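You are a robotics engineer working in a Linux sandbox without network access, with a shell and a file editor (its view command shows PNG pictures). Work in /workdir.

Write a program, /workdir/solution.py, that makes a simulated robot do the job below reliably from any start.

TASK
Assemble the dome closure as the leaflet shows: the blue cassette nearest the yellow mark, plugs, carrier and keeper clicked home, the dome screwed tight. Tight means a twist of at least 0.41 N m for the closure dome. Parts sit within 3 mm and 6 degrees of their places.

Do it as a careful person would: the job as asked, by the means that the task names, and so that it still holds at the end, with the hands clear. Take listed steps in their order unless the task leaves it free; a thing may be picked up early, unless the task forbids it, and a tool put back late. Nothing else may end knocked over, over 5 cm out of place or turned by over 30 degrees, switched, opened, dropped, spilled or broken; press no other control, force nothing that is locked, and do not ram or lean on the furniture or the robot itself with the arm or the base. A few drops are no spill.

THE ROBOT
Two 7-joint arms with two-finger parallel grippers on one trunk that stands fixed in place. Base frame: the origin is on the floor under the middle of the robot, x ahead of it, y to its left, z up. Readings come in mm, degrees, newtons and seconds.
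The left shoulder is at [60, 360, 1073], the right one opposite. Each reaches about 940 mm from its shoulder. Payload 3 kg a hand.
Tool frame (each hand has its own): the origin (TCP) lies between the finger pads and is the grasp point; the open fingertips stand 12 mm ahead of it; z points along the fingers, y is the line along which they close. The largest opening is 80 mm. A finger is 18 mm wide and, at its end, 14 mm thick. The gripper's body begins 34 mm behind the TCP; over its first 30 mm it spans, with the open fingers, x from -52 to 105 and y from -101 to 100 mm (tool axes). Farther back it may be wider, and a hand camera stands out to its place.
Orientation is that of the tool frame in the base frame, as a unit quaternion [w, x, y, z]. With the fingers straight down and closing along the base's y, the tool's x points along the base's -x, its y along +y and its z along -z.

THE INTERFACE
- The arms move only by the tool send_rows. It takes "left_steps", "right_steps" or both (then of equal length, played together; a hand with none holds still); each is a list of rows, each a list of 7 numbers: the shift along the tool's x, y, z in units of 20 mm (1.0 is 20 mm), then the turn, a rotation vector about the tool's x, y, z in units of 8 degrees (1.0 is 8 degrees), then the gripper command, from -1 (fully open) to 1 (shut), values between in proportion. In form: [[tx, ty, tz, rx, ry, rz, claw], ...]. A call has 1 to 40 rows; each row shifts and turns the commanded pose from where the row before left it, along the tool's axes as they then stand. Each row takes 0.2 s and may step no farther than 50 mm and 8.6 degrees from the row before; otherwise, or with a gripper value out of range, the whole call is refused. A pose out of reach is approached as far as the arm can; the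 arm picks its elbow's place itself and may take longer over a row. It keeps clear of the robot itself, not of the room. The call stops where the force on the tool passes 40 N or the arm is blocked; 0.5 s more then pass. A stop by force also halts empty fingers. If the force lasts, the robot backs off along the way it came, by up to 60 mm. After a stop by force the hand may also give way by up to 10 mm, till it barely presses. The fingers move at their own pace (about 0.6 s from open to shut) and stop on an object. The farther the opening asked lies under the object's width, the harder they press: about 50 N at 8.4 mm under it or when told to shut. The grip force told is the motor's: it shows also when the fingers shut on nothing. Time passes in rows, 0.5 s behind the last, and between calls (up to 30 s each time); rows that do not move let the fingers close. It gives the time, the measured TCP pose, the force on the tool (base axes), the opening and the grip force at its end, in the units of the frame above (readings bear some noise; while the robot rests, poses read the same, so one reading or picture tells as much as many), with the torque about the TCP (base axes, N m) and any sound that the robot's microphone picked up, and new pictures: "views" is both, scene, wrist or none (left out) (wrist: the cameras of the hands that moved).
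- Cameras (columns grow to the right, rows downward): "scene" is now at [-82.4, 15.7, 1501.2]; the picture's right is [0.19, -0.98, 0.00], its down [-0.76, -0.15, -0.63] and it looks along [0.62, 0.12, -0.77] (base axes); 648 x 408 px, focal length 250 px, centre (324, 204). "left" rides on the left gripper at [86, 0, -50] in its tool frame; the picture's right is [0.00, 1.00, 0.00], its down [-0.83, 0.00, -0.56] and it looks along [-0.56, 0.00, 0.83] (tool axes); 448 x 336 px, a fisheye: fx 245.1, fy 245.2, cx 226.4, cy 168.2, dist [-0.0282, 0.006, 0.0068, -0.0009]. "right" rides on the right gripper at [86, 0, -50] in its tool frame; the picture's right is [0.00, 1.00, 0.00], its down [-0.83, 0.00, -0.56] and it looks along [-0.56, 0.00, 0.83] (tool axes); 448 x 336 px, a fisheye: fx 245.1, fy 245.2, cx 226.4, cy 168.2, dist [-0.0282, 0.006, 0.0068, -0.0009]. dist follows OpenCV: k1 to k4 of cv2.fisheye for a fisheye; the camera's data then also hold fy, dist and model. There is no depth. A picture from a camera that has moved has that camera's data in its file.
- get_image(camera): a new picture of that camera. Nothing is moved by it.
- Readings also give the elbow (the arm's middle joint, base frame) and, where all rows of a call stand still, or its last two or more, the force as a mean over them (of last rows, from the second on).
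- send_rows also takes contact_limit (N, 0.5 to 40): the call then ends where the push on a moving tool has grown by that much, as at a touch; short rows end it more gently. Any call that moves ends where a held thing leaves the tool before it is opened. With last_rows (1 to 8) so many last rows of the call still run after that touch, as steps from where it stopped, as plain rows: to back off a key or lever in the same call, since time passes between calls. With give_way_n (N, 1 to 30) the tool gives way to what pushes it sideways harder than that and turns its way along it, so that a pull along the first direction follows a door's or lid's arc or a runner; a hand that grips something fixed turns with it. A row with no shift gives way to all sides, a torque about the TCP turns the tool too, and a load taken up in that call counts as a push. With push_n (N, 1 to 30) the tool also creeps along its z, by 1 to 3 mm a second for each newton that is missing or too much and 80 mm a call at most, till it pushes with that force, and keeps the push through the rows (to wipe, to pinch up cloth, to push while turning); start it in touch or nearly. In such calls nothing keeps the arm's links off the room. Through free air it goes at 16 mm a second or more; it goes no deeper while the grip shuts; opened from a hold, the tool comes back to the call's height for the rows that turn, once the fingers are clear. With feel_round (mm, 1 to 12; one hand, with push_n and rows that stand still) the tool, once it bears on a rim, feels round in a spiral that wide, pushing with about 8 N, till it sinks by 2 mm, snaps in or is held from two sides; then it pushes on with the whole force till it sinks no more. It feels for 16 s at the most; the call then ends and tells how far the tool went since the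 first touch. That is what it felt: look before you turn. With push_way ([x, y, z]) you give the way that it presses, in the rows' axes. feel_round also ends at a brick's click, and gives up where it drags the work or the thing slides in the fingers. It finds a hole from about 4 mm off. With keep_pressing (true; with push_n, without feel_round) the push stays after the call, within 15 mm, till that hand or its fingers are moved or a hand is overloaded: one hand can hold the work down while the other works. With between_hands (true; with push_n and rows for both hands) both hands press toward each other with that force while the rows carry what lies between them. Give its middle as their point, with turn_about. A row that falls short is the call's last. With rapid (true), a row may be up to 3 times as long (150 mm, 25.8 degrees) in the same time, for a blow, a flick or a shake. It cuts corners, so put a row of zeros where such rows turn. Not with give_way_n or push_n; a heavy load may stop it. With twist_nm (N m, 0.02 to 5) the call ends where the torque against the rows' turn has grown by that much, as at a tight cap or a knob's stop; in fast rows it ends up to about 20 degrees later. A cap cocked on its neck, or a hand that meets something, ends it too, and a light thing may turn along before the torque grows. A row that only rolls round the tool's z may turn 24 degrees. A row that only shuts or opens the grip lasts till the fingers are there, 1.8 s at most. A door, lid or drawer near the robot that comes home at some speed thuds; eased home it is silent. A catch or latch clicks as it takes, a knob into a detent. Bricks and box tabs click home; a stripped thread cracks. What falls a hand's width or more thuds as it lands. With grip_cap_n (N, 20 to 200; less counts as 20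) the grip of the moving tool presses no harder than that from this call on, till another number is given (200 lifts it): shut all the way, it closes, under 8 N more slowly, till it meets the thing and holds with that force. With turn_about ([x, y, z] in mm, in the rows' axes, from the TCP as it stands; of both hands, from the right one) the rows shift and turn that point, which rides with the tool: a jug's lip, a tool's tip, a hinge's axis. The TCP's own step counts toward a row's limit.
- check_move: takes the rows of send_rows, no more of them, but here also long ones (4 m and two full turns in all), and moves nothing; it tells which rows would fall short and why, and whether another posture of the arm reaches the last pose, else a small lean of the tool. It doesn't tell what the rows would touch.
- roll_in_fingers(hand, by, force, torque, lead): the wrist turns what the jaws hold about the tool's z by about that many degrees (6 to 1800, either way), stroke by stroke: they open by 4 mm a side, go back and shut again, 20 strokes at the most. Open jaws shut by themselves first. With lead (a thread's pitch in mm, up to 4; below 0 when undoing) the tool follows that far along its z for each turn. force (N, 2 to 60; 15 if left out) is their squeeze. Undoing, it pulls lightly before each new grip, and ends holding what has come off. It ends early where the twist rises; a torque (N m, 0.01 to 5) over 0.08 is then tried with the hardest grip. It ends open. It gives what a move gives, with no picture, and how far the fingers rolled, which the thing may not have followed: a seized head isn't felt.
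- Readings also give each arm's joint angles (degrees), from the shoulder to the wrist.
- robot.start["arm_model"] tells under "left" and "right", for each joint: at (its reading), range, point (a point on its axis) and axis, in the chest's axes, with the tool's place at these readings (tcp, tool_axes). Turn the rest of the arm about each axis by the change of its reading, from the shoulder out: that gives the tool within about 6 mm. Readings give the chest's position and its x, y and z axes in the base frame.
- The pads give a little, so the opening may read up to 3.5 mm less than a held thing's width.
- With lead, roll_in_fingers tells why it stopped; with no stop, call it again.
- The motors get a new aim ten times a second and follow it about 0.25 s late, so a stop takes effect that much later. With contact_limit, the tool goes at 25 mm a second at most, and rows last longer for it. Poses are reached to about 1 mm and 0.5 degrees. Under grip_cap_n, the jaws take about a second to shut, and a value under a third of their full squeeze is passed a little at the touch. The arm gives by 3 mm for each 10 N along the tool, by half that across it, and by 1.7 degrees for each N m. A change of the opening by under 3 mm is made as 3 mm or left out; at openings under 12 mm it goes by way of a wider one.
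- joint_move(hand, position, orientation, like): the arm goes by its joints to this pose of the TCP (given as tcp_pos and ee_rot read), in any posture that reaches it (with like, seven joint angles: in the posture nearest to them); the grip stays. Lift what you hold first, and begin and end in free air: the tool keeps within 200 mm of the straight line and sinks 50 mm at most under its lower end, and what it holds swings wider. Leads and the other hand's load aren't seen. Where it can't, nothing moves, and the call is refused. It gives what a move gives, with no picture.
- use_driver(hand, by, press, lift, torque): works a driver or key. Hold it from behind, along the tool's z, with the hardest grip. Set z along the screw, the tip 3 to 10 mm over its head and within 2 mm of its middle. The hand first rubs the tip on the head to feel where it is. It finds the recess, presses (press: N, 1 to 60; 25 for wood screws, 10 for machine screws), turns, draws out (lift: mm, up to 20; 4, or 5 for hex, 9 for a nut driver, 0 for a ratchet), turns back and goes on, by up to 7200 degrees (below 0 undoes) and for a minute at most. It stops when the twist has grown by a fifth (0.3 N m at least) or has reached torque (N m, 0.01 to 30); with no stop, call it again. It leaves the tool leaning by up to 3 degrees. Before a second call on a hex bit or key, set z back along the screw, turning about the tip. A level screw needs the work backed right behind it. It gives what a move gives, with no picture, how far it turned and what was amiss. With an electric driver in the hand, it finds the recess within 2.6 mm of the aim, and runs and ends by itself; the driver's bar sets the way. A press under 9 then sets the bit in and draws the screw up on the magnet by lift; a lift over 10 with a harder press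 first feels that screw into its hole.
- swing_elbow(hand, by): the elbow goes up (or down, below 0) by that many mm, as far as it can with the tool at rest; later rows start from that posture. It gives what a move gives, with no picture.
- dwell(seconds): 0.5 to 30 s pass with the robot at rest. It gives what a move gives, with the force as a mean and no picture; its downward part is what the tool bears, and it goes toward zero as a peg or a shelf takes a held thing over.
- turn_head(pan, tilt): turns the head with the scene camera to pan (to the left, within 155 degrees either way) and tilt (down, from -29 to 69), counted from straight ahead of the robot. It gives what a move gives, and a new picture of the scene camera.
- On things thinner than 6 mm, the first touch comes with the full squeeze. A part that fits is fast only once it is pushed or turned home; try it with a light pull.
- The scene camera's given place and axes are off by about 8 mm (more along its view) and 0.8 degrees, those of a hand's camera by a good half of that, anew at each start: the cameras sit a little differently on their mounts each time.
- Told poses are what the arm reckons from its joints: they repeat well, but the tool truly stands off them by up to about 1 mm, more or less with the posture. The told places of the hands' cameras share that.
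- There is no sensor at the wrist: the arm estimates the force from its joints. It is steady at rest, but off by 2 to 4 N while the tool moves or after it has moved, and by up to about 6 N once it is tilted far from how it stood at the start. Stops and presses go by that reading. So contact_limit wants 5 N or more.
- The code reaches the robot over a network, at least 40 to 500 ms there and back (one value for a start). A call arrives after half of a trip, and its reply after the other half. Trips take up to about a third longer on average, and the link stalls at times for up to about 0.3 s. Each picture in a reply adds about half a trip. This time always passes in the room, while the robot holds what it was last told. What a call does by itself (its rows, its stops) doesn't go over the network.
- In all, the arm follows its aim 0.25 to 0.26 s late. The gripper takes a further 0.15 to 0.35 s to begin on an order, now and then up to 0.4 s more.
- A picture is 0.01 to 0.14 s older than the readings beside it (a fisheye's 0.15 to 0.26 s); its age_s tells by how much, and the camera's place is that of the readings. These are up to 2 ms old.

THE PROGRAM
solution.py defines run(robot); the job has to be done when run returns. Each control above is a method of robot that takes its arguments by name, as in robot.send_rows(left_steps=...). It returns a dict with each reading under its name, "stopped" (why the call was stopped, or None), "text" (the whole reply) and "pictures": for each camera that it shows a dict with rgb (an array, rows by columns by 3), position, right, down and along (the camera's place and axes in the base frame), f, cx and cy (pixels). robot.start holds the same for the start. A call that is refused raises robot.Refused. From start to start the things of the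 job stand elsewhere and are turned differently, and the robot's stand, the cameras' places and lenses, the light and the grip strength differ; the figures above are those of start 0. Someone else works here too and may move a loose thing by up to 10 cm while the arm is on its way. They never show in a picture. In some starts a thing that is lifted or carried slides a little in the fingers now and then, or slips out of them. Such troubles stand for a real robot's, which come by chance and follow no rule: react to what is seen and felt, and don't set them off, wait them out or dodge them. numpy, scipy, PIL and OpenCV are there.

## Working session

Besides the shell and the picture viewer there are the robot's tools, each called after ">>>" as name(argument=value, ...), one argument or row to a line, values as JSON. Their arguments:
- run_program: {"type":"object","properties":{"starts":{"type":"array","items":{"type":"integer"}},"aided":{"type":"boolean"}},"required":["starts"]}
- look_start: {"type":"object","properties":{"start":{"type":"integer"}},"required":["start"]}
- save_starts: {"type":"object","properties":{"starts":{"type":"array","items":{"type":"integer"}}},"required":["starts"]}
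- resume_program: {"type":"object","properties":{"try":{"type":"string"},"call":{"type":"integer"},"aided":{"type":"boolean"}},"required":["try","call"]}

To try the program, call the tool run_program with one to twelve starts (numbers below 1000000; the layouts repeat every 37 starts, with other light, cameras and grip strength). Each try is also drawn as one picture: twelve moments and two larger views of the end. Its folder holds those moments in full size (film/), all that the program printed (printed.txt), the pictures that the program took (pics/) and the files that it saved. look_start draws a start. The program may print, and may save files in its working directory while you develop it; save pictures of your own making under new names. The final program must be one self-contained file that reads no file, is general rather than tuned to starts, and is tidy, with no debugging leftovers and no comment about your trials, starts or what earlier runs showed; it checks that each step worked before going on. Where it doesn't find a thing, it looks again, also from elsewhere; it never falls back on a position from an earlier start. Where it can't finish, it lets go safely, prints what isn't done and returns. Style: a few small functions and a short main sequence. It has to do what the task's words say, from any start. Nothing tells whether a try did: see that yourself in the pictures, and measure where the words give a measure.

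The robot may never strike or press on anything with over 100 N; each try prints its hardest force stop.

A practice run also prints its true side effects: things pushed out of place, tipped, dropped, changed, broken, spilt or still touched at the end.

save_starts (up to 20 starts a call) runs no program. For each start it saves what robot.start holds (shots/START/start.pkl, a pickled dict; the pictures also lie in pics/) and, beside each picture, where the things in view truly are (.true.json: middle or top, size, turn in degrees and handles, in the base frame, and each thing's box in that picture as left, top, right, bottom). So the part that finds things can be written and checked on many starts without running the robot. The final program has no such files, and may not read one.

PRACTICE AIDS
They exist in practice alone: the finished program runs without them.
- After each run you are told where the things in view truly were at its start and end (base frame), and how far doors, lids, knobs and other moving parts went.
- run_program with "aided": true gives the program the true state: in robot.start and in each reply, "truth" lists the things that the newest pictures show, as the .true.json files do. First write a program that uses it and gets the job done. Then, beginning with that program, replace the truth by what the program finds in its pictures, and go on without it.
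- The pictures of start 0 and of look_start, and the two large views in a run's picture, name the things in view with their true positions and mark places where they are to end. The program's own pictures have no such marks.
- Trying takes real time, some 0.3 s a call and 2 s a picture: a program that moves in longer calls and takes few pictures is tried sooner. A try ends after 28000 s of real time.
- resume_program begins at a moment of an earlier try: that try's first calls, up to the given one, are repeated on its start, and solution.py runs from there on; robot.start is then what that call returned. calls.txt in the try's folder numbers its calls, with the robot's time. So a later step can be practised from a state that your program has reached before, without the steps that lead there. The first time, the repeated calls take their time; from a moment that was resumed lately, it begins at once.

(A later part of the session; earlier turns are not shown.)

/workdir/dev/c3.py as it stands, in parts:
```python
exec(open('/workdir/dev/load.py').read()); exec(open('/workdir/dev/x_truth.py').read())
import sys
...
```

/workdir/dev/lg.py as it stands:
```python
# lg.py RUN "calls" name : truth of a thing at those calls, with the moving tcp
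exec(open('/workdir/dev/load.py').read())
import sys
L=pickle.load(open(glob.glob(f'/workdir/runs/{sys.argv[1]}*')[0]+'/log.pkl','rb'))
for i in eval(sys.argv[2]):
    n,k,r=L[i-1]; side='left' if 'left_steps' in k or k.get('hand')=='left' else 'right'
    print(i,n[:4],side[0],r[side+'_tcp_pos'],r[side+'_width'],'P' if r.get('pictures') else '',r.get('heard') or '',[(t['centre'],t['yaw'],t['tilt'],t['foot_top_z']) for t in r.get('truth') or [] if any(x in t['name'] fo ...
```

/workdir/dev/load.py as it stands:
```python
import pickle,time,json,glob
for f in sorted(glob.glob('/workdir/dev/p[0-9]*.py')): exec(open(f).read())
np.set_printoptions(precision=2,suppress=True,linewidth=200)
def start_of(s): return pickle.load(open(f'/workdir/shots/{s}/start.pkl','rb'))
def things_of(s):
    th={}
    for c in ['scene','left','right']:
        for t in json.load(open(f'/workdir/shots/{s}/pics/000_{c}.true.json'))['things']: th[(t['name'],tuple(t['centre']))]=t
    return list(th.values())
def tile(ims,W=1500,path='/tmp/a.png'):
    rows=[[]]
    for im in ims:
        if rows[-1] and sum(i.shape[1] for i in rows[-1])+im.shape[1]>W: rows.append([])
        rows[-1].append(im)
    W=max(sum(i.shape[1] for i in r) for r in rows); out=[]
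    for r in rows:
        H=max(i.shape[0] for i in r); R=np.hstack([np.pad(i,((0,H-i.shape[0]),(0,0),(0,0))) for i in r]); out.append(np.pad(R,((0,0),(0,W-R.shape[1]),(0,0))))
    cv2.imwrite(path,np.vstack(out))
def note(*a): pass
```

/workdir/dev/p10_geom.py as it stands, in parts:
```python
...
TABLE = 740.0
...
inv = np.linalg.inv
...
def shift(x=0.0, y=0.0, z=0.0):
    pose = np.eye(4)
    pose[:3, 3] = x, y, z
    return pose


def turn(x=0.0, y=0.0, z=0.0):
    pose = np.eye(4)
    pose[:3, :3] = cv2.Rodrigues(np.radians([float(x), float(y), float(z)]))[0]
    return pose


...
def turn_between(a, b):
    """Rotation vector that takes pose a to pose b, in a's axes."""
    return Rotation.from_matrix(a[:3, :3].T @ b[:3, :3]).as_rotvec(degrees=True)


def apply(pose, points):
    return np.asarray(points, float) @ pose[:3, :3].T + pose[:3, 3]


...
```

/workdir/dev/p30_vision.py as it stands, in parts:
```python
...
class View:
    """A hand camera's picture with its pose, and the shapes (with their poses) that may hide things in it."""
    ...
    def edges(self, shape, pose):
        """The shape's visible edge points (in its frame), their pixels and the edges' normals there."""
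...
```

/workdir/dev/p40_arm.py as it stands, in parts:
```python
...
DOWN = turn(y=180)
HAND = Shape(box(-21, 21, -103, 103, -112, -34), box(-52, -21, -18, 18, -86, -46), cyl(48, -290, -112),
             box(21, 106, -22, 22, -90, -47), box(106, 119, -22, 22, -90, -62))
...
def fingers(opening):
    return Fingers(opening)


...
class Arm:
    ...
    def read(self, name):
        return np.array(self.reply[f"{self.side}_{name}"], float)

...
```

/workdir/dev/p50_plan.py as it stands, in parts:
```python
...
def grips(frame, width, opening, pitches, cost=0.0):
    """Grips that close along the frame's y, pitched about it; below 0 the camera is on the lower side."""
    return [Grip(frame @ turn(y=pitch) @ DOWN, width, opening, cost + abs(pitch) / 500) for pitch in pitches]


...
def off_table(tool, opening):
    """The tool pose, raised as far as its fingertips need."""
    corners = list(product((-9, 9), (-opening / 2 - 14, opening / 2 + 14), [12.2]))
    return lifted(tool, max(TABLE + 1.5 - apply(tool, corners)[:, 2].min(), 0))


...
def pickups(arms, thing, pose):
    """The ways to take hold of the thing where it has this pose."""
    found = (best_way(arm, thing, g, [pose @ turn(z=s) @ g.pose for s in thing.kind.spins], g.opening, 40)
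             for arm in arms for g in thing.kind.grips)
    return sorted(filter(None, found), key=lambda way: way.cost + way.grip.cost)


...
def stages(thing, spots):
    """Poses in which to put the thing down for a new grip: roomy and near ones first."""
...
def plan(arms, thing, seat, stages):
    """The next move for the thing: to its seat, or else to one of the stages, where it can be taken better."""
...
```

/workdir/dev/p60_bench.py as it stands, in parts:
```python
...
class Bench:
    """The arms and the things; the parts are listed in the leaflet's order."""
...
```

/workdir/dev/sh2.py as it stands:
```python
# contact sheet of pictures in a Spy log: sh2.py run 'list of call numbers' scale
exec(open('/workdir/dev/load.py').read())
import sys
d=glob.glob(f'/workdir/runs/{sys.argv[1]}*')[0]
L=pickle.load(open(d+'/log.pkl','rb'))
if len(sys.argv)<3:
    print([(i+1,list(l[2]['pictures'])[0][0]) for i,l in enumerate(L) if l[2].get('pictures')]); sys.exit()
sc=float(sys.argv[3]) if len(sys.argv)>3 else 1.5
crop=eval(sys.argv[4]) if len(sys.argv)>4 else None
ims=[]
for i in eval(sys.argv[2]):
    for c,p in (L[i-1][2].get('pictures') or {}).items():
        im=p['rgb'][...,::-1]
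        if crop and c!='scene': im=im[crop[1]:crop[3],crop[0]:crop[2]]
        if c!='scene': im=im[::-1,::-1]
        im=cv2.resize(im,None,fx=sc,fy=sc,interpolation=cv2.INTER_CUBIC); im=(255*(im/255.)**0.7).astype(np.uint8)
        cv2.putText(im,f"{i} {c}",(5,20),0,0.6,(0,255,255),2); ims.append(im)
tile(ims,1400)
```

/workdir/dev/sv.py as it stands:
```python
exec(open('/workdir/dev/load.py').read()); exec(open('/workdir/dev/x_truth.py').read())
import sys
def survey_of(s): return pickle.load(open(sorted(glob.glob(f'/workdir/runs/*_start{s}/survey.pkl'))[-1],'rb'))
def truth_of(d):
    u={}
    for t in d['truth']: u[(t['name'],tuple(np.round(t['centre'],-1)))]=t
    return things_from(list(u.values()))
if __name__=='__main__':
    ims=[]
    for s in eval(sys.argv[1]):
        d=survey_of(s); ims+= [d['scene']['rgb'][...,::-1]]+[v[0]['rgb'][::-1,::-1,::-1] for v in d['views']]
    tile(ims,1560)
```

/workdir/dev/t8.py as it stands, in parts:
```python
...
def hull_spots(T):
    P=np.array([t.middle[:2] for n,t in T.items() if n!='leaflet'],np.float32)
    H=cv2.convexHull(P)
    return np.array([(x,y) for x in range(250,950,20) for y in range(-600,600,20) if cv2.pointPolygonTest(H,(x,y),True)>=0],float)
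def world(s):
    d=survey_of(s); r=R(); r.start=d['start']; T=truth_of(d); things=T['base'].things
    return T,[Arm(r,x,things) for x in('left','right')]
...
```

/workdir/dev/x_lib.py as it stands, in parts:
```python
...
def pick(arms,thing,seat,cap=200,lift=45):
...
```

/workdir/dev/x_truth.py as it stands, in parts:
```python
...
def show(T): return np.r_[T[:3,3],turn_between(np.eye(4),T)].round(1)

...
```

```bash
cd /workdir/runs; sed -n 23,220p 029_start40/out.txt | grep -v "twist \[" | cut -c1-150;  grep "twist \[" 029_start40/out.txt | tr '\n' ' ' | sed 's/twist//g'
```

```text
  PLAN first plug right [0] 1.2 direct
  first plug found q0.64 n140 [ 0.1 -0.8 -0.3 -2.9 -0.1  0. ]
  first plug tracked q0.47 n144 [ 0.2  0.2 -0.1  0.6 -0.  -0. ]
  first plug held q0.56 n91 [ 0.6  0.  -1.2 -0.2  0.3  0.1]
  first plug held q0.61 n90 [ 1.6 -0.  -0.6 -0.  -3.1  0. ]
  base found q0.50 n452 [ 0.8 -0.6  0.1 -0.1  0.   0.6]
  first plug held q0.62 n90 [ 0.8 -0.1 -0.6  0.  -0.4  0. ]
  base tracked q0.57 n444 [-0.3 -0.   0.1  0.   0.1 -0.7]
[71] t168 in [595.3  98.2 808.3] F[-0.2 -3.5 -1. ] T[0.18 0.   0.03] w14.2 g50.8 stopped in row 4 (right hand): the force on the tool changed by as mu
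     off [-0.4  0.2 -1.9  0.3 -0.4 -0.1]
[72] t170 push15 [595.4  98.3 807.8] F[-4.32 -7.25 13.88] T[0.23 0.08 0.06] w14.2 g49.9 
[73] t172 push22 [595.3  98.1 807. ] F[-6.39 -8.23 21.09] T[0.18 0.18 0.22] w14.4 g49.7 heard: snap
  first plug seated q0.59 n108 [-0.8 -0.1 -0.1 -0.3  1.9 -0. ]
   truth port plug [592.0, 104.0, 795.0] -64.0 0 [784.0, 806.0]
   truth port plug [529.0, 297.0, 748.0] 6.0 90 [740.0, 756.0]
  PLAN second plug left [7] 2.2 [ 520.6   -0.   747.9 -127.3    0.   127.3]
  second plug found q0.49 n119 [ 0.2 -1.7 -0.2  4.   0.  -0. ]
  second plug tracked q0.43 n141 [ 0.3  0.1  0.  -0.4 -0.   0. ]
  second plug held q0.83 n92 [ 0.3  0.3 -0.3  0.3  0.1 -0.6]
  PLAN second plug left [0] 1.3 direct
  second plug found q0.63 n140 [ 0.1  1.9 -1.7  0.1 -0.  -0. ]
  second plug tracked q0.56 n144 [-0.  -0.4  0.  -0.2 -0.1  0. ]
  second plug held q0.68 n89 [ 1.4  0.  -1.3 -0.   0.1 -0. ]
  second plug held q0.76 n89 [ 0.1 -0.   0.   0.  -0.6 -0. ]
  base found q0.59 n668 [-1.4  0.5 -0.4 -0.1 -0.2 -1.4]
  second plug held q0.69 n89 [-0.2  0.   0.1 -0.1  0.1  0.1]
  base tracked q0.59 n658 [-0.  -0.3 -0.  -0.1 -0.1 -0.3]
[110] t250 in [656.1 103.8 812.3] F[ 1.1 -1.5  1.8] T[-0.02  0.05 -0.35] w14.2 g50.2 stopped in row 4 (left hand): the force on the tool changed by as
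     off [-0.4  0.   3.  -0.1 -0.  -0. ]
[111] t252 push15 [656.8 104.2 806.6] F[ 0.03  1.14 11.04] T[-0.14  0.18 -0.19] w14.2 g50.1 heard: snap
  second plug seated q0.63 n107 [ 0.3  0.3 -0.5 -2.8 -1.   0. ]
   truth port plug [592.0, 103.0, 795.0] -65.0 0 [784.0, 806.0]
   truth port plug [650.0, 100.0, 795.0] 21.0 0 [784.0, 806.0]
  PLAN carrier right [10] 2.7 [543.8  -0.  755.   69.3 -69.3 -69.3]
  carrier found q0.63 n229 [-0.1 -0.  -0.3  0.  -0.1  0.1]
  carrier tracked q0.58 n208 [ 0.5  0.1  0.3 -0.1  0.2  0.1]
  carrier held q0.57 n212 [ 0.3 -0.1 -0.4 -0.1  0.6 -0.1]
carrier: it found no way there; nothing moved; trying again
[129] t267 TROUBLE [ 300.1  460.9 1129.9] F[ 1.1 -0.3 -0.4] T[ 0.03  0.16 -0.23] w25.3 g0.0 
[129] t293 TROUBLE [350.4 103.7 805.8] F[-0.1 -1.4 -3.5] T[ 0.24 -0.08  0.11] w9.9 g49.2 right hand out of reach, approached as far as the arm can: ro
  base found q0.60 n846 [-0.2 -0.4 -0.1 -0.2  0.3 -0.4]
  carrier found q0.66 n316 [-1.  -0.8 -0.4  0.   0.1 -0.1]
  PLAN carrier right [0] 1.2 direct
  carrier found q0.60 n305 [ 0.7  0.   0.2  0.1  0.1 -0. ]
  carrier tracked q0.62 n298 [-0.5 -0.1  0.3 -0.1 -0.1  0. ]
  carrier held q0.63 n298 [ 0.1  0.1  0.  -0.4 -0.4 -0.2]
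  carrier held q0.57 n298 [ 0.  -0.1 -0.1 -0.3 -0.1 -0.3]
  base found q0.55 n584 [ 0.5 -0.3  0.1  0.4  0.   0.2]
  carrier held q0.55 n288 [ 0.1 -0.  -0.1  0.  -0.1  0.1]
  base tracked q0.51 n563 [-0.   0.1  0.   0.1 -0.1 -0. ]
[165] t380 in [620.  101.9 846.7] F[ 0.1 -3.9 -1.2] T[0.32 0.04 0.39] w57.9 g49.7 stopped in row 4 (right hand): the force on the tool changed by as m
     off [ 0.  -0.   5.6 -0.   0.1 -0.2]
[166] t382 push15 [619.8 101.9 846.5] F[-3.54 -8.41 13.16] T[0.27 0.14 0.43] w57.9 g50.4 
[167] t384 push22 [619.9 102.1 841.7] F[-2.85 -8.62 18.45] T[0.14 0.25 0.33] w57.9 g49.8 heard: snap
  carrier seated q0.56 n246 [-0.2 -0.1 -1.1  0.2  0.1 -0.4]
   truth cassette carrier [621.0, 102.0, 818.0] 86.0 0 [784.0, 852.0]
  PLAN green cassette right [0] 0.5 direct
  stand found q0.72 n414 [ 1.4  0.4 -0.2  0.4 -0.2 -0. ]
  stand tracked q0.58 n299 [-0.3  0.1 -0.   0.1 -0.1  0. ]
  green cassette held q0.68 n115 [ 0.8 -0.1 -2.2 -0.5 -1.1  0. ]
  green cassette held q0.74 n115 [ 0.4 -0.1 -0.1 -0.1 -0.4 -0. ]
  base found q0.64 n990 [ 0.  -0.  -0.4  0.   0.   0. ]
  green cassette held q0.64 n115 [-0.2 -0.   0.1 -0.   0.3 -0. ]
  base tracked q0.58 n906 [ 0.5 -0.3 -0.1 -0.   0.1  0. ]
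[187] t424 in [607.8 102.4 869.2] F[-0.1 -2.4  0.3] T[0.25 0.05 0.04] w48.2 g49.3 stopped in row 21 (right hand): the force on the tool changed by as 
     off [ 0.1 -0.2  1.2 -0.2  0.1 -0.1]
  green cassette seated q0.71 n82 [ 0.3 -0.4 -0.1 -0.3 -0.   0.2]
   truth green splice cassette [612.0, 102.0, 834.0] -93.0 1 [794.0, 874.0]
  PLAN orange cassette right [1] 0.8 direct
  stand found q0.69 n401 [ 0.  -0.4 -0.2 -0.2  0.  -0.1]
  stand tracked q0.64 n308 [-0.3 -0.2  0.1 -0.2  0.  -0.1]
  orange cassette held q0.75 n123 [ 0.5 -0.1 -1.3 -0.6 -1.2  0.4]
  orange cassette held q0.72 n94 [-0.3 -0.1  0.2 -0.2  0.6 -0.1]
  base found q0.65 n804 [-0.2  0.  -0.3 -0.1 -0.1  0.3]
  orange cassette held q0.70 n85 [-0.  -0.  -0.  -0.  -0.1 -0.1]
  base tracked q0.66 n817 [ 0.1  0.2  0.   0.  -0.   0.1]
[207] t460 in [627.6 102.  869.7] F[ 0.7 -2.4  0.4] T[ 0.32  0.04 -0.01] w48.2 g49.8 stopped in row 21 (right hand): the force on the tool changed by 
     off [-0.4 -0.5  1.2  0.  -0.  -0.3]
  orange cassette seated q0.86 n49 [-0.2  0.4  0.1 -0.3  0.1 -0.5]
   truth orange splice cassette [620.0, 102.0, 834.0] -93.0 0 [794.0, 874.0]
  PLAN blue cassette right [1] 0.8 direct
  stand found q0.62 n350 [ 0.  -0.  -0.3  0.1  0.   0.2]
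  stand tracked q0.58 n350 [ 0.2  0.3  0.1  0.  -0.  -0. ]
  blue cassette held q0.70 n115 [ 0.7 -0.1 -1.8  0.3 -1.   0. ]
  blue cassette held q0.73 n92 [-0.2 -0.   0.1  0.1  0.5 -0.1]
  base found q0.66 n846 [ 0.1 -0.1 -0.3 -0.3  0.  -0.4]
  blue cassette held q0.69 n84 [ 0.1 -0.1 -0.1 -0.1 -0.2 -0. ]
  base tracked q0.63 n859 [ 0.3 -0.2  0.  -0.1  0.   0.4]
[227] t497 in [635.4 101.5 868.9] F[ 0.5 -0.5 -0.1] T[0.03 0.21 0.15] w48.2 g50.2 stopped in row 21 (right hand): the force on the tool changed by as 
     off [-0.5 -0.2  1.4  0.2  0.1  0.2]
  blue cassette seated q0.97 n19 [ 1.6  0.3 -5.1 -4.7 -0.5 -0.4]
   truth blue splice cassette [630.0, 102.0, 834.0] -93.0 0 [794.0, 874.0]
  PLAN keeper right [0] 0.7 direct
  keeper found q0.72 n144 [-1.2  0.2  0.3 -0.   0.1  0.3]
  keeper tracked q0.44 n143 [ 0.  -0.3 -0.   0.  -0.1 -0.1]
  keeper held q0.55 n113 [ 0.9 -0.1 -0.8 -0.  -0.9  0. ]
  keeper held q0.58 n112 [-0.5 -0.1 -0.  -0.   0.4  0.3]
  base found q0.55 n757 [ 0.   0.6  0.5 -0.1 -0.2 -0.5]
  keeper held q0.60 n113 [ 0.1 -0.1 -0.   0.2  0.   0.2]
  base tracked q0.58 n702 [-0.1  0.   0.3 -0.1 -0.1  0.1]
[247] t536 in [620.7 103.  878.7] F[-1.  -1.1  1.6] T[ 0.12 -0.07 -0.05] w30.2 g49.8 stopped in row 6 (right hand): the force on the tool changed by a
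     off [-0.6  0.5  2.   0.1 -0.1  0.1]
[248] t538 push15 [620.6 103.3 878.1] F[-1.73 -1.38 13.07] T[ 0.05  0.03 -0.06] w30.2 g49.9 
[249] t540 push22 [620.6 103.  877.3] F[-3.89 -3.09 20.59] T[-0.07  0.12  0.  ] w30.2 g50.4 heard: snap
  keeper seated q0.72 n144 [ 0.2  0.   0.9 -0.2 -0.3  0.6]
   truth cassette keeper [620.0, 102.0, 871.0] -92.0 0 [864.0, 878.0]
  PLAN dome left [2] 0.4 direct
  dome found q0.57 n149 [-0.2  0.2  0.5  0.4  0.   0. ]
  dome tracked q0.64 n114 [ 0.1 -0.6 -0.1  0.1 -0.1  0. ]
  dome held q0.61 n114 [-0.3  0.1  0.2  0.4 -0.3 -0.4]
  dome held q0.54 n115 [ 0.1  0.  -0.1  0.  -0.1 -0. ]
  dome held q0.53 n115 [-0.  0.  0. -0.  0.  0.]
[271] t591 in [621.2 102.5 928.1] F[-1.5 -1.9  2.1] T[-0.11  0.13 -0.09] w46.7 g49.8 stopped in row 35 (left hand): the force on the tool changed by a
     off [-0.1  0.5  0.8 -0.2 -0.2 -0.2]
  dome seated q0.64 n145 [-1.9 -1.2  0.8  0.6  0.6  0. ]
   truth closure dome [620.0, 101.0, 853.0] 81.0 0 [781.0, 925.0]
  base found q0.49 n283 [-1.6 -0.7 -0.2  0.2  0.1  0.6]
  base tracked q0.41 n220 [-0.   0.3  0.   0.  -0.1 -0. ]
  base tracked q0.52 n353 [ 0.2 -0.2  0.   0.1 -0.2 -0.3]
[290] t702 rolled [619.7 100.1 916.7] F[ 0.69 -1.72  1.04] T[ 0.3   0.08 -0.1 ] w71.4 g0.0 fingers rolled: 1050.0 | strokes: 7
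dome: the twist doesn't rise; trying again
[383] t798 TROUBLE [623.5 186.1 758.6] F[ 0.76  0.68 -0.06] T[-0.16  0.07 -0.2 ] w21.9 g49.5 
[383] t798 TROUBLE [620.  100.2 916.5] F[-1.3 -1.1  0.4] T[0.18 0.   0.08] w46.9 g49.8 
  base found q0.47 n327 [-0.1  1.   0.1 -0.1  0.1  0.4]
  base found q0.46 n274 [-0.3 -1.1 -0.   0.1  0.1 -0.4]
  base tracked q0.47 n225 [-0.1  0.4 -0.1 -0.1  0.1 -0.2]
  base tracked q0.53 n356 [ 0.5  0.1  0.1  0.1 -0.1  0.3]
[410] t878 rolled [619.3 100.8 916.8] F[-0.18 -1.43  0.96] T[ 0.22  0.16 -0.04] w71.2 g0.0 fingers rolled: 21.0 | strokes: 2 | stopped: the twist at t
  dome down q0.60 n197 [-2.  -2.4 -1.2  0.8  1.6  0. ]
   truth closure base [620.0, 102.0, 766.0] 87.0 0 [740.0, 792.0]
   truth closure dome [620.0, 102.0, 844.0] 76.0 0 [772.0, 916.0]
The closure is assembled and its dome is tight.
   [-0.09 -0.29]    [-0.12 -0.26]    [-0.05 -0.34]    [-0.02 -0.31]    [ 0.   -0.32]    [-0.04 -0.34]    [ 0.02 -0.3 ]    [ 0.06 -0.31]    [ 0.   -0.31]    [ 0.01 -0.27]    [ 0.07 -0.3 ]    [ 0.05 -0.28]    [ 0.06 -0.32]    [ 0.06 -0.3 ]    [ 0.05 -0.31]    [ 0.05 -0.29]    [ 0.   -0.31]    [-0.04 -0.3 ]    [ 0.02 -0.3 ]    [ 0.02 -0.3 ]    [ 0.03 -0.29]    [-0.04 -0.23]    [-0.05 -0.27]    [-0.03 -0.29]    [-0.05 -0.27]    [-0.02 -0.3 ]    [ 0.03 -0.29]    [ 0.05 -0.28]    [-0.03 -0.3 ]    [ 0.01 -0.29]    [ 0.07 -0.26]    [-0.05 -0.12]    [-0.04 -0.15]    [ 0.05 -0.4 ]    [ 0.16 -0.45]    [ 0.31 -0.59]    [ 0.63 -0.8 ]    [ 0.73 -0.92] 
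```

```bash
cd /workdir/dev; cat > x_log.py <<'E'

import pickle
LOG=[]; NOTES=[]; BENCH=[]
class Spy:
    def __init__(s,r): s.r=r; s.start=r.start; s.Refused=r.Refused; s.n=0
    def __getattr__(s,name):
        f=getattr(s.r,name)
        def g(**k):
            r=f(**k); s.n+=1; LOG.append((name,k,r)); return r
        return g
def save_log():
    pickle.dump(LOG,open('log.pkl','wb'))
    pickle.dump((dict(BENCH[0].arms[0].robot.start),NOTES),open('notes.pkl','wb'))
def say(arm,tag=''):
    r=arm.reply
    extra=[l for l in r['text'].split('\n') if not l.startswith(('t:','left_','right_','chest','head pan','truth','left joints allow','right joints allow','stops so far')) and l.strip()]
    print(f"[{arm.robot.n}] {tag} {arm.read('tcp_pos')} F{np.array(r.get(arm.side+'_mean force',arm.read('contact_force'))).round(0)} w{arm.width}",' | '.join(e.split('): ')[-1][:30] if e.startswith('stopped in') else e[:200] for e in extra))
def true_of(name):
    key={'base':'closure base','stand':'slotted stand','carrier':'carrier','keeper':'keeper'}.get(name,'plug' if 'plug' in name else name.split()[0])
    return [t for t in (LOG[-1][2].get('truth') or []) if key in t['name']]
def tell(*a): pass
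_init=Bench.__init__
def _new(self,r): _init(self,r); BENCH.append(self)
Bench.__init__=_new
def snapshot():
    b=BENCH[0]
    return dict(n=len(LOG),spots=b.spots,things={t.name:(t.pose,{p.name:o for p,o in t.mounted.items()},t.in_hand,[i for i,g in enumerate(t.kind.grips) if g is t.grip]) for t in b.things},
        arms=[(a.mount,a.opening,a.load and a.load.name,{k:v for k,v in a.reply.items() if k not in('pictures','truth','arm_model')}) for a in b.arms])
def note(*a):
    a=list(a); rec=None
    for i,f in enumerate(a):
        if isinstance(f,Fit):
            old=a[i+1]; fr=a[i+2] if len(a)>i+2 else None
            d=show(f.pose) if old is None else np.r_[(f.pose-old)[:3,3],turn_between(old,f.pose)].round(1) if fr is None else show(inv(fr)@f.pose@inv(old)@fr)
            th=[t for t in BENCH[0].things if t.name==a[0]][0]; mid=apply(f.pose,th.shape.mid)
            tr=sorted(true_of(a[0]),key=lambda t:np.linalg.norm(mid-t['centre']))
            err=f"E{(mid-tr[0]['centre']).round(0)}" if tr and a[0]!='leaflet' else ''
            rec=(a[0],a[1],tuple(f),old,tr[:1]); a=a[:i]+[f'q{f.quality:.2f} n{f.count}',d,err]; break
    NOTES.append((rec or str(a[0]),snapshot()))
    print(f' {len(LOG)}',*a,flush=True)
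E
cat > rp.py <<'E'
# offline replay helpers: L,start,N=run_of(name); b=bench_at(start,N,call); v=view_at(b,L,call)
exec(open('/workdir/dev/load.py').read()); exec(open('/workdir/dev/x_truth.py').read())
import sys
def say(*a): pass
class R: Refused=Exception
def run_of(name):
    d=sorted(glob.glob(f'/workdir/runs/{name}*'))[0]
    return (pickle.load(open(d+'/log.pkl','rb')),*pickle.load(open(d+'/notes.pkl','rb')))
def bench_from(start,s):
    r=R(); r.start=start; b=Bench(r); T={t.name:t for t in b.things}; b.spots=s['spots']; b.T=T
    for n,(pose,m,ih,g) in s['things'].items():
        t=T[n]; t.pose=pose; t.mounted={T[k]:o for k,o in m.items()}; t.in_hand=ih; t.grip=t.kind.grips[g[0]] if g and g[0]<len(t.kind.grips) else None
    for a,(mount,op,load,reply) in zip(b.arms,s['arms']): a.mount=mount; a.opening=op; a.load=T.get(load); a.reply=reply
    return b
def bench_at(start,N,call): return bench_from(start,[s for _,s in N if s['n']>=call][0] if N[-1][1]['n']>=call else N[-1][1])
def view_at(b,L,call):
    r=L[call-1][2]; side=list(r['pictures'])[0]; a=b.arms[side=='right']; a.reply=r
    return View(r['pictures'][side],a.pose@a.mount,[(fingers(round(a.width)),a.pose)]),a
def overlay(v,items,sc=4,pad=25):
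    im=cv2.resize(v.lens['rgb'][...,::-1].copy(),None,fx=sc,fy=sc,interpolation=cv2.INTER_CUBIC); im=(255*(im/255.)**0.7).astype(np.uint8); P=[]
    for shape,pose,c in items:
        px=v.edges(shape,pose)[1]; P+=list(px)
        for p in px: cv2.circle(im,tuple(np.int32((p+.5)*sc)),1,c,-1)
    if not P: return im[::-sc,::-sc]
    lo=np.maximum(np.min(P,0)-pad,0).astype(int)*sc; hi=(np.max(P,0)+pad).astype(int)*sc
    return im[lo[1]:hi[1],lo[0]:hi[0]][::-1,::-1]
def gi(th,g): return [i for i,h in enumerate(th.kind.grips) if h is g][0]
E
python sh2.py 029_start37 "range(74,104)" 2.4 "(150,190,300,330)"; grep plug ../runs/029_start41/out.txt | head -3
```

```text
  first plug found q0.58 n290 [287.2 -16.1 761.2 -55.6 171.2   0. ]
  second plug found q0.72 n576 [619.6  76.4 747.5 -42.9  82.4  42.9]
Stopped: the first plug keeps failing. Not done: the first plug isn't set in, the second plug isn't set in, the carrier isn't set in, the green cassette isn't set in, the orange cassette isn't set in, the blue cassette isn't set in, the keeper isn't set in, the dome isn't set in, the dome isn't screwed tight.
```

View /tmp/a.png

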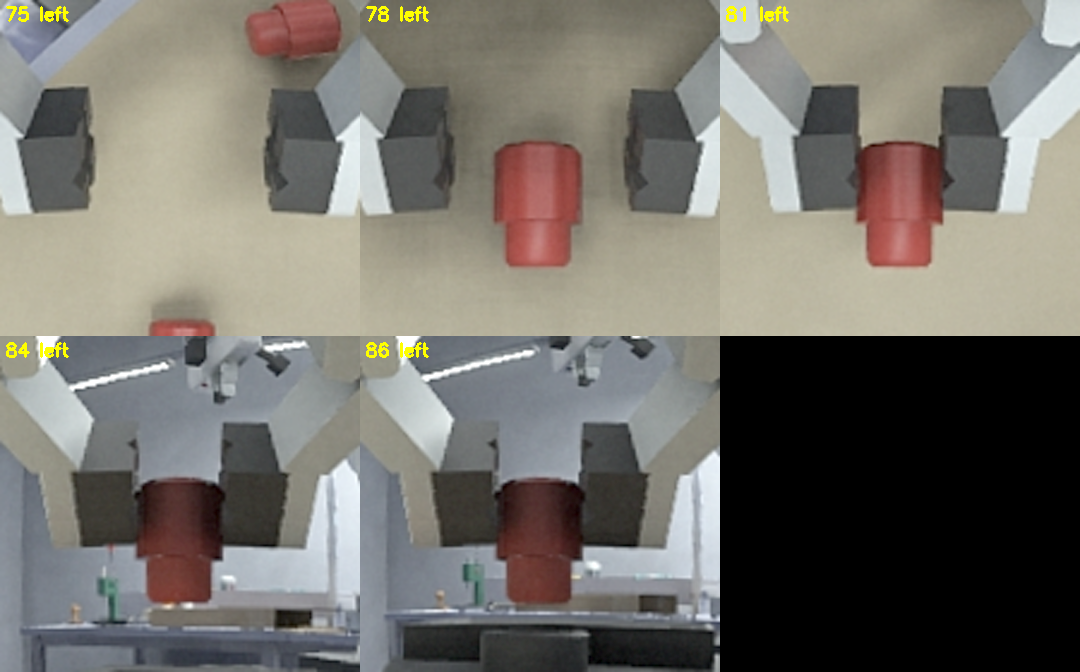

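```bash
cd /workdir/dev; export OMP_NUM_THREADS=1 OPENBLAS_NUM_THREADS=1; cat > t13.py <<'E'
exec(open('t8.py').read().split("\nif __n"+"ame__")[0])
for s,xy in((38,(501,-23)),(41,(287,-16))):
    T,arms=world(s); spots=hull_spots(T); th=T['plug1'] if s==38 else min((T['plug0'],T['plug1']),key=lambda t:t.pose[0,3])
    T['ring'].pose=T['base'].pose@shift(z=24)
    for f in th.kind.falls:
        th.pose=shift(*xy,TABLE)@f
        P=pickups(arms,th,th.pose); print(s,[(w.arm.side[0],gi(th,w.grip),round(w.cost,1)) for w in P])
        m=plan(arms,th,T['base'].pose@shift(0,29,47.3),stages(th,spots)); print(m and (gi(th,m.pick.grip),m.cost,show(m.goal)))
print(off_table(shift(0,0,TABLE)@turn(y=45)@DOWN,32)[2,3], apply(off_table(shift(0,0,TABLE)@turn(y=-45)@DOWN,32),HAND.skin)[:,2].min(), apply(off_table(shift(0,0,TABLE)@turn(y=45)@DOWN,32),HAND.skin)[:,2].min())
E
python t13.py; grep -n "no way\|out of reach" ../runs/029_start40/out.txt | cut -c1-500; python lg.py 029_start40 "range(124,134)" xxx
```

```text
38 [('r', 1, np.float64(0.1)), ('l', 1, np.float64(0.1))]
(1, np.float64(0.5173905106913816), array([578.9, 122.1, 787.3,   0. ,   0. , -46. ]))
38 []
None
41 [('l', 1, np.float64(0.3)), ('r', 1, np.float64(0.4))]
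(1, np.float64(0.6631739217913196), array([ 527.9,  -24. ,  787.3,   -0. ,   -0. , -106. ]))
41 []
None
756.4906637611548 714.7713636711485 752.2480230740355
60:carrier: it found no way there; nothing moved; trying again
62:[129] t293 TROUBLE [350.4 103.7 805.8] F[-0.1 -1.4 -3.5] T[ 0.24 -0.08  0.11] w9.9 g49.2 right hand out of reach, approached as far as the arm can: row 1 (row 1: joint 6 at its end (1 is at the shoulder); short by 5.0 mm and 4.0 degrees)
124 send r [335.6, 111.2, 760.3] 25.3 P  []
125 send r [335.7, 111.3, 760.2] 9.9   []
126 send r [335.7, 110.5, 804.9] 9.9   []
127 send r [335.7, 110.4, 805.1] 9.9 P  []
128 send r [350.3, 102.7, 805.9] 9.9   []
129 send r [350.4, 103.7, 805.8] 9.9   []
130 send r [350.4, 104.0, 824.1] 9.9   []
131 send r [354.0, 102.2, 824.9] 9.9   []
132 join r [538.7, 0.7, 786.7] 9.9   []
133 send r [539.4, 0.5, 784.2] 9.9   []
```

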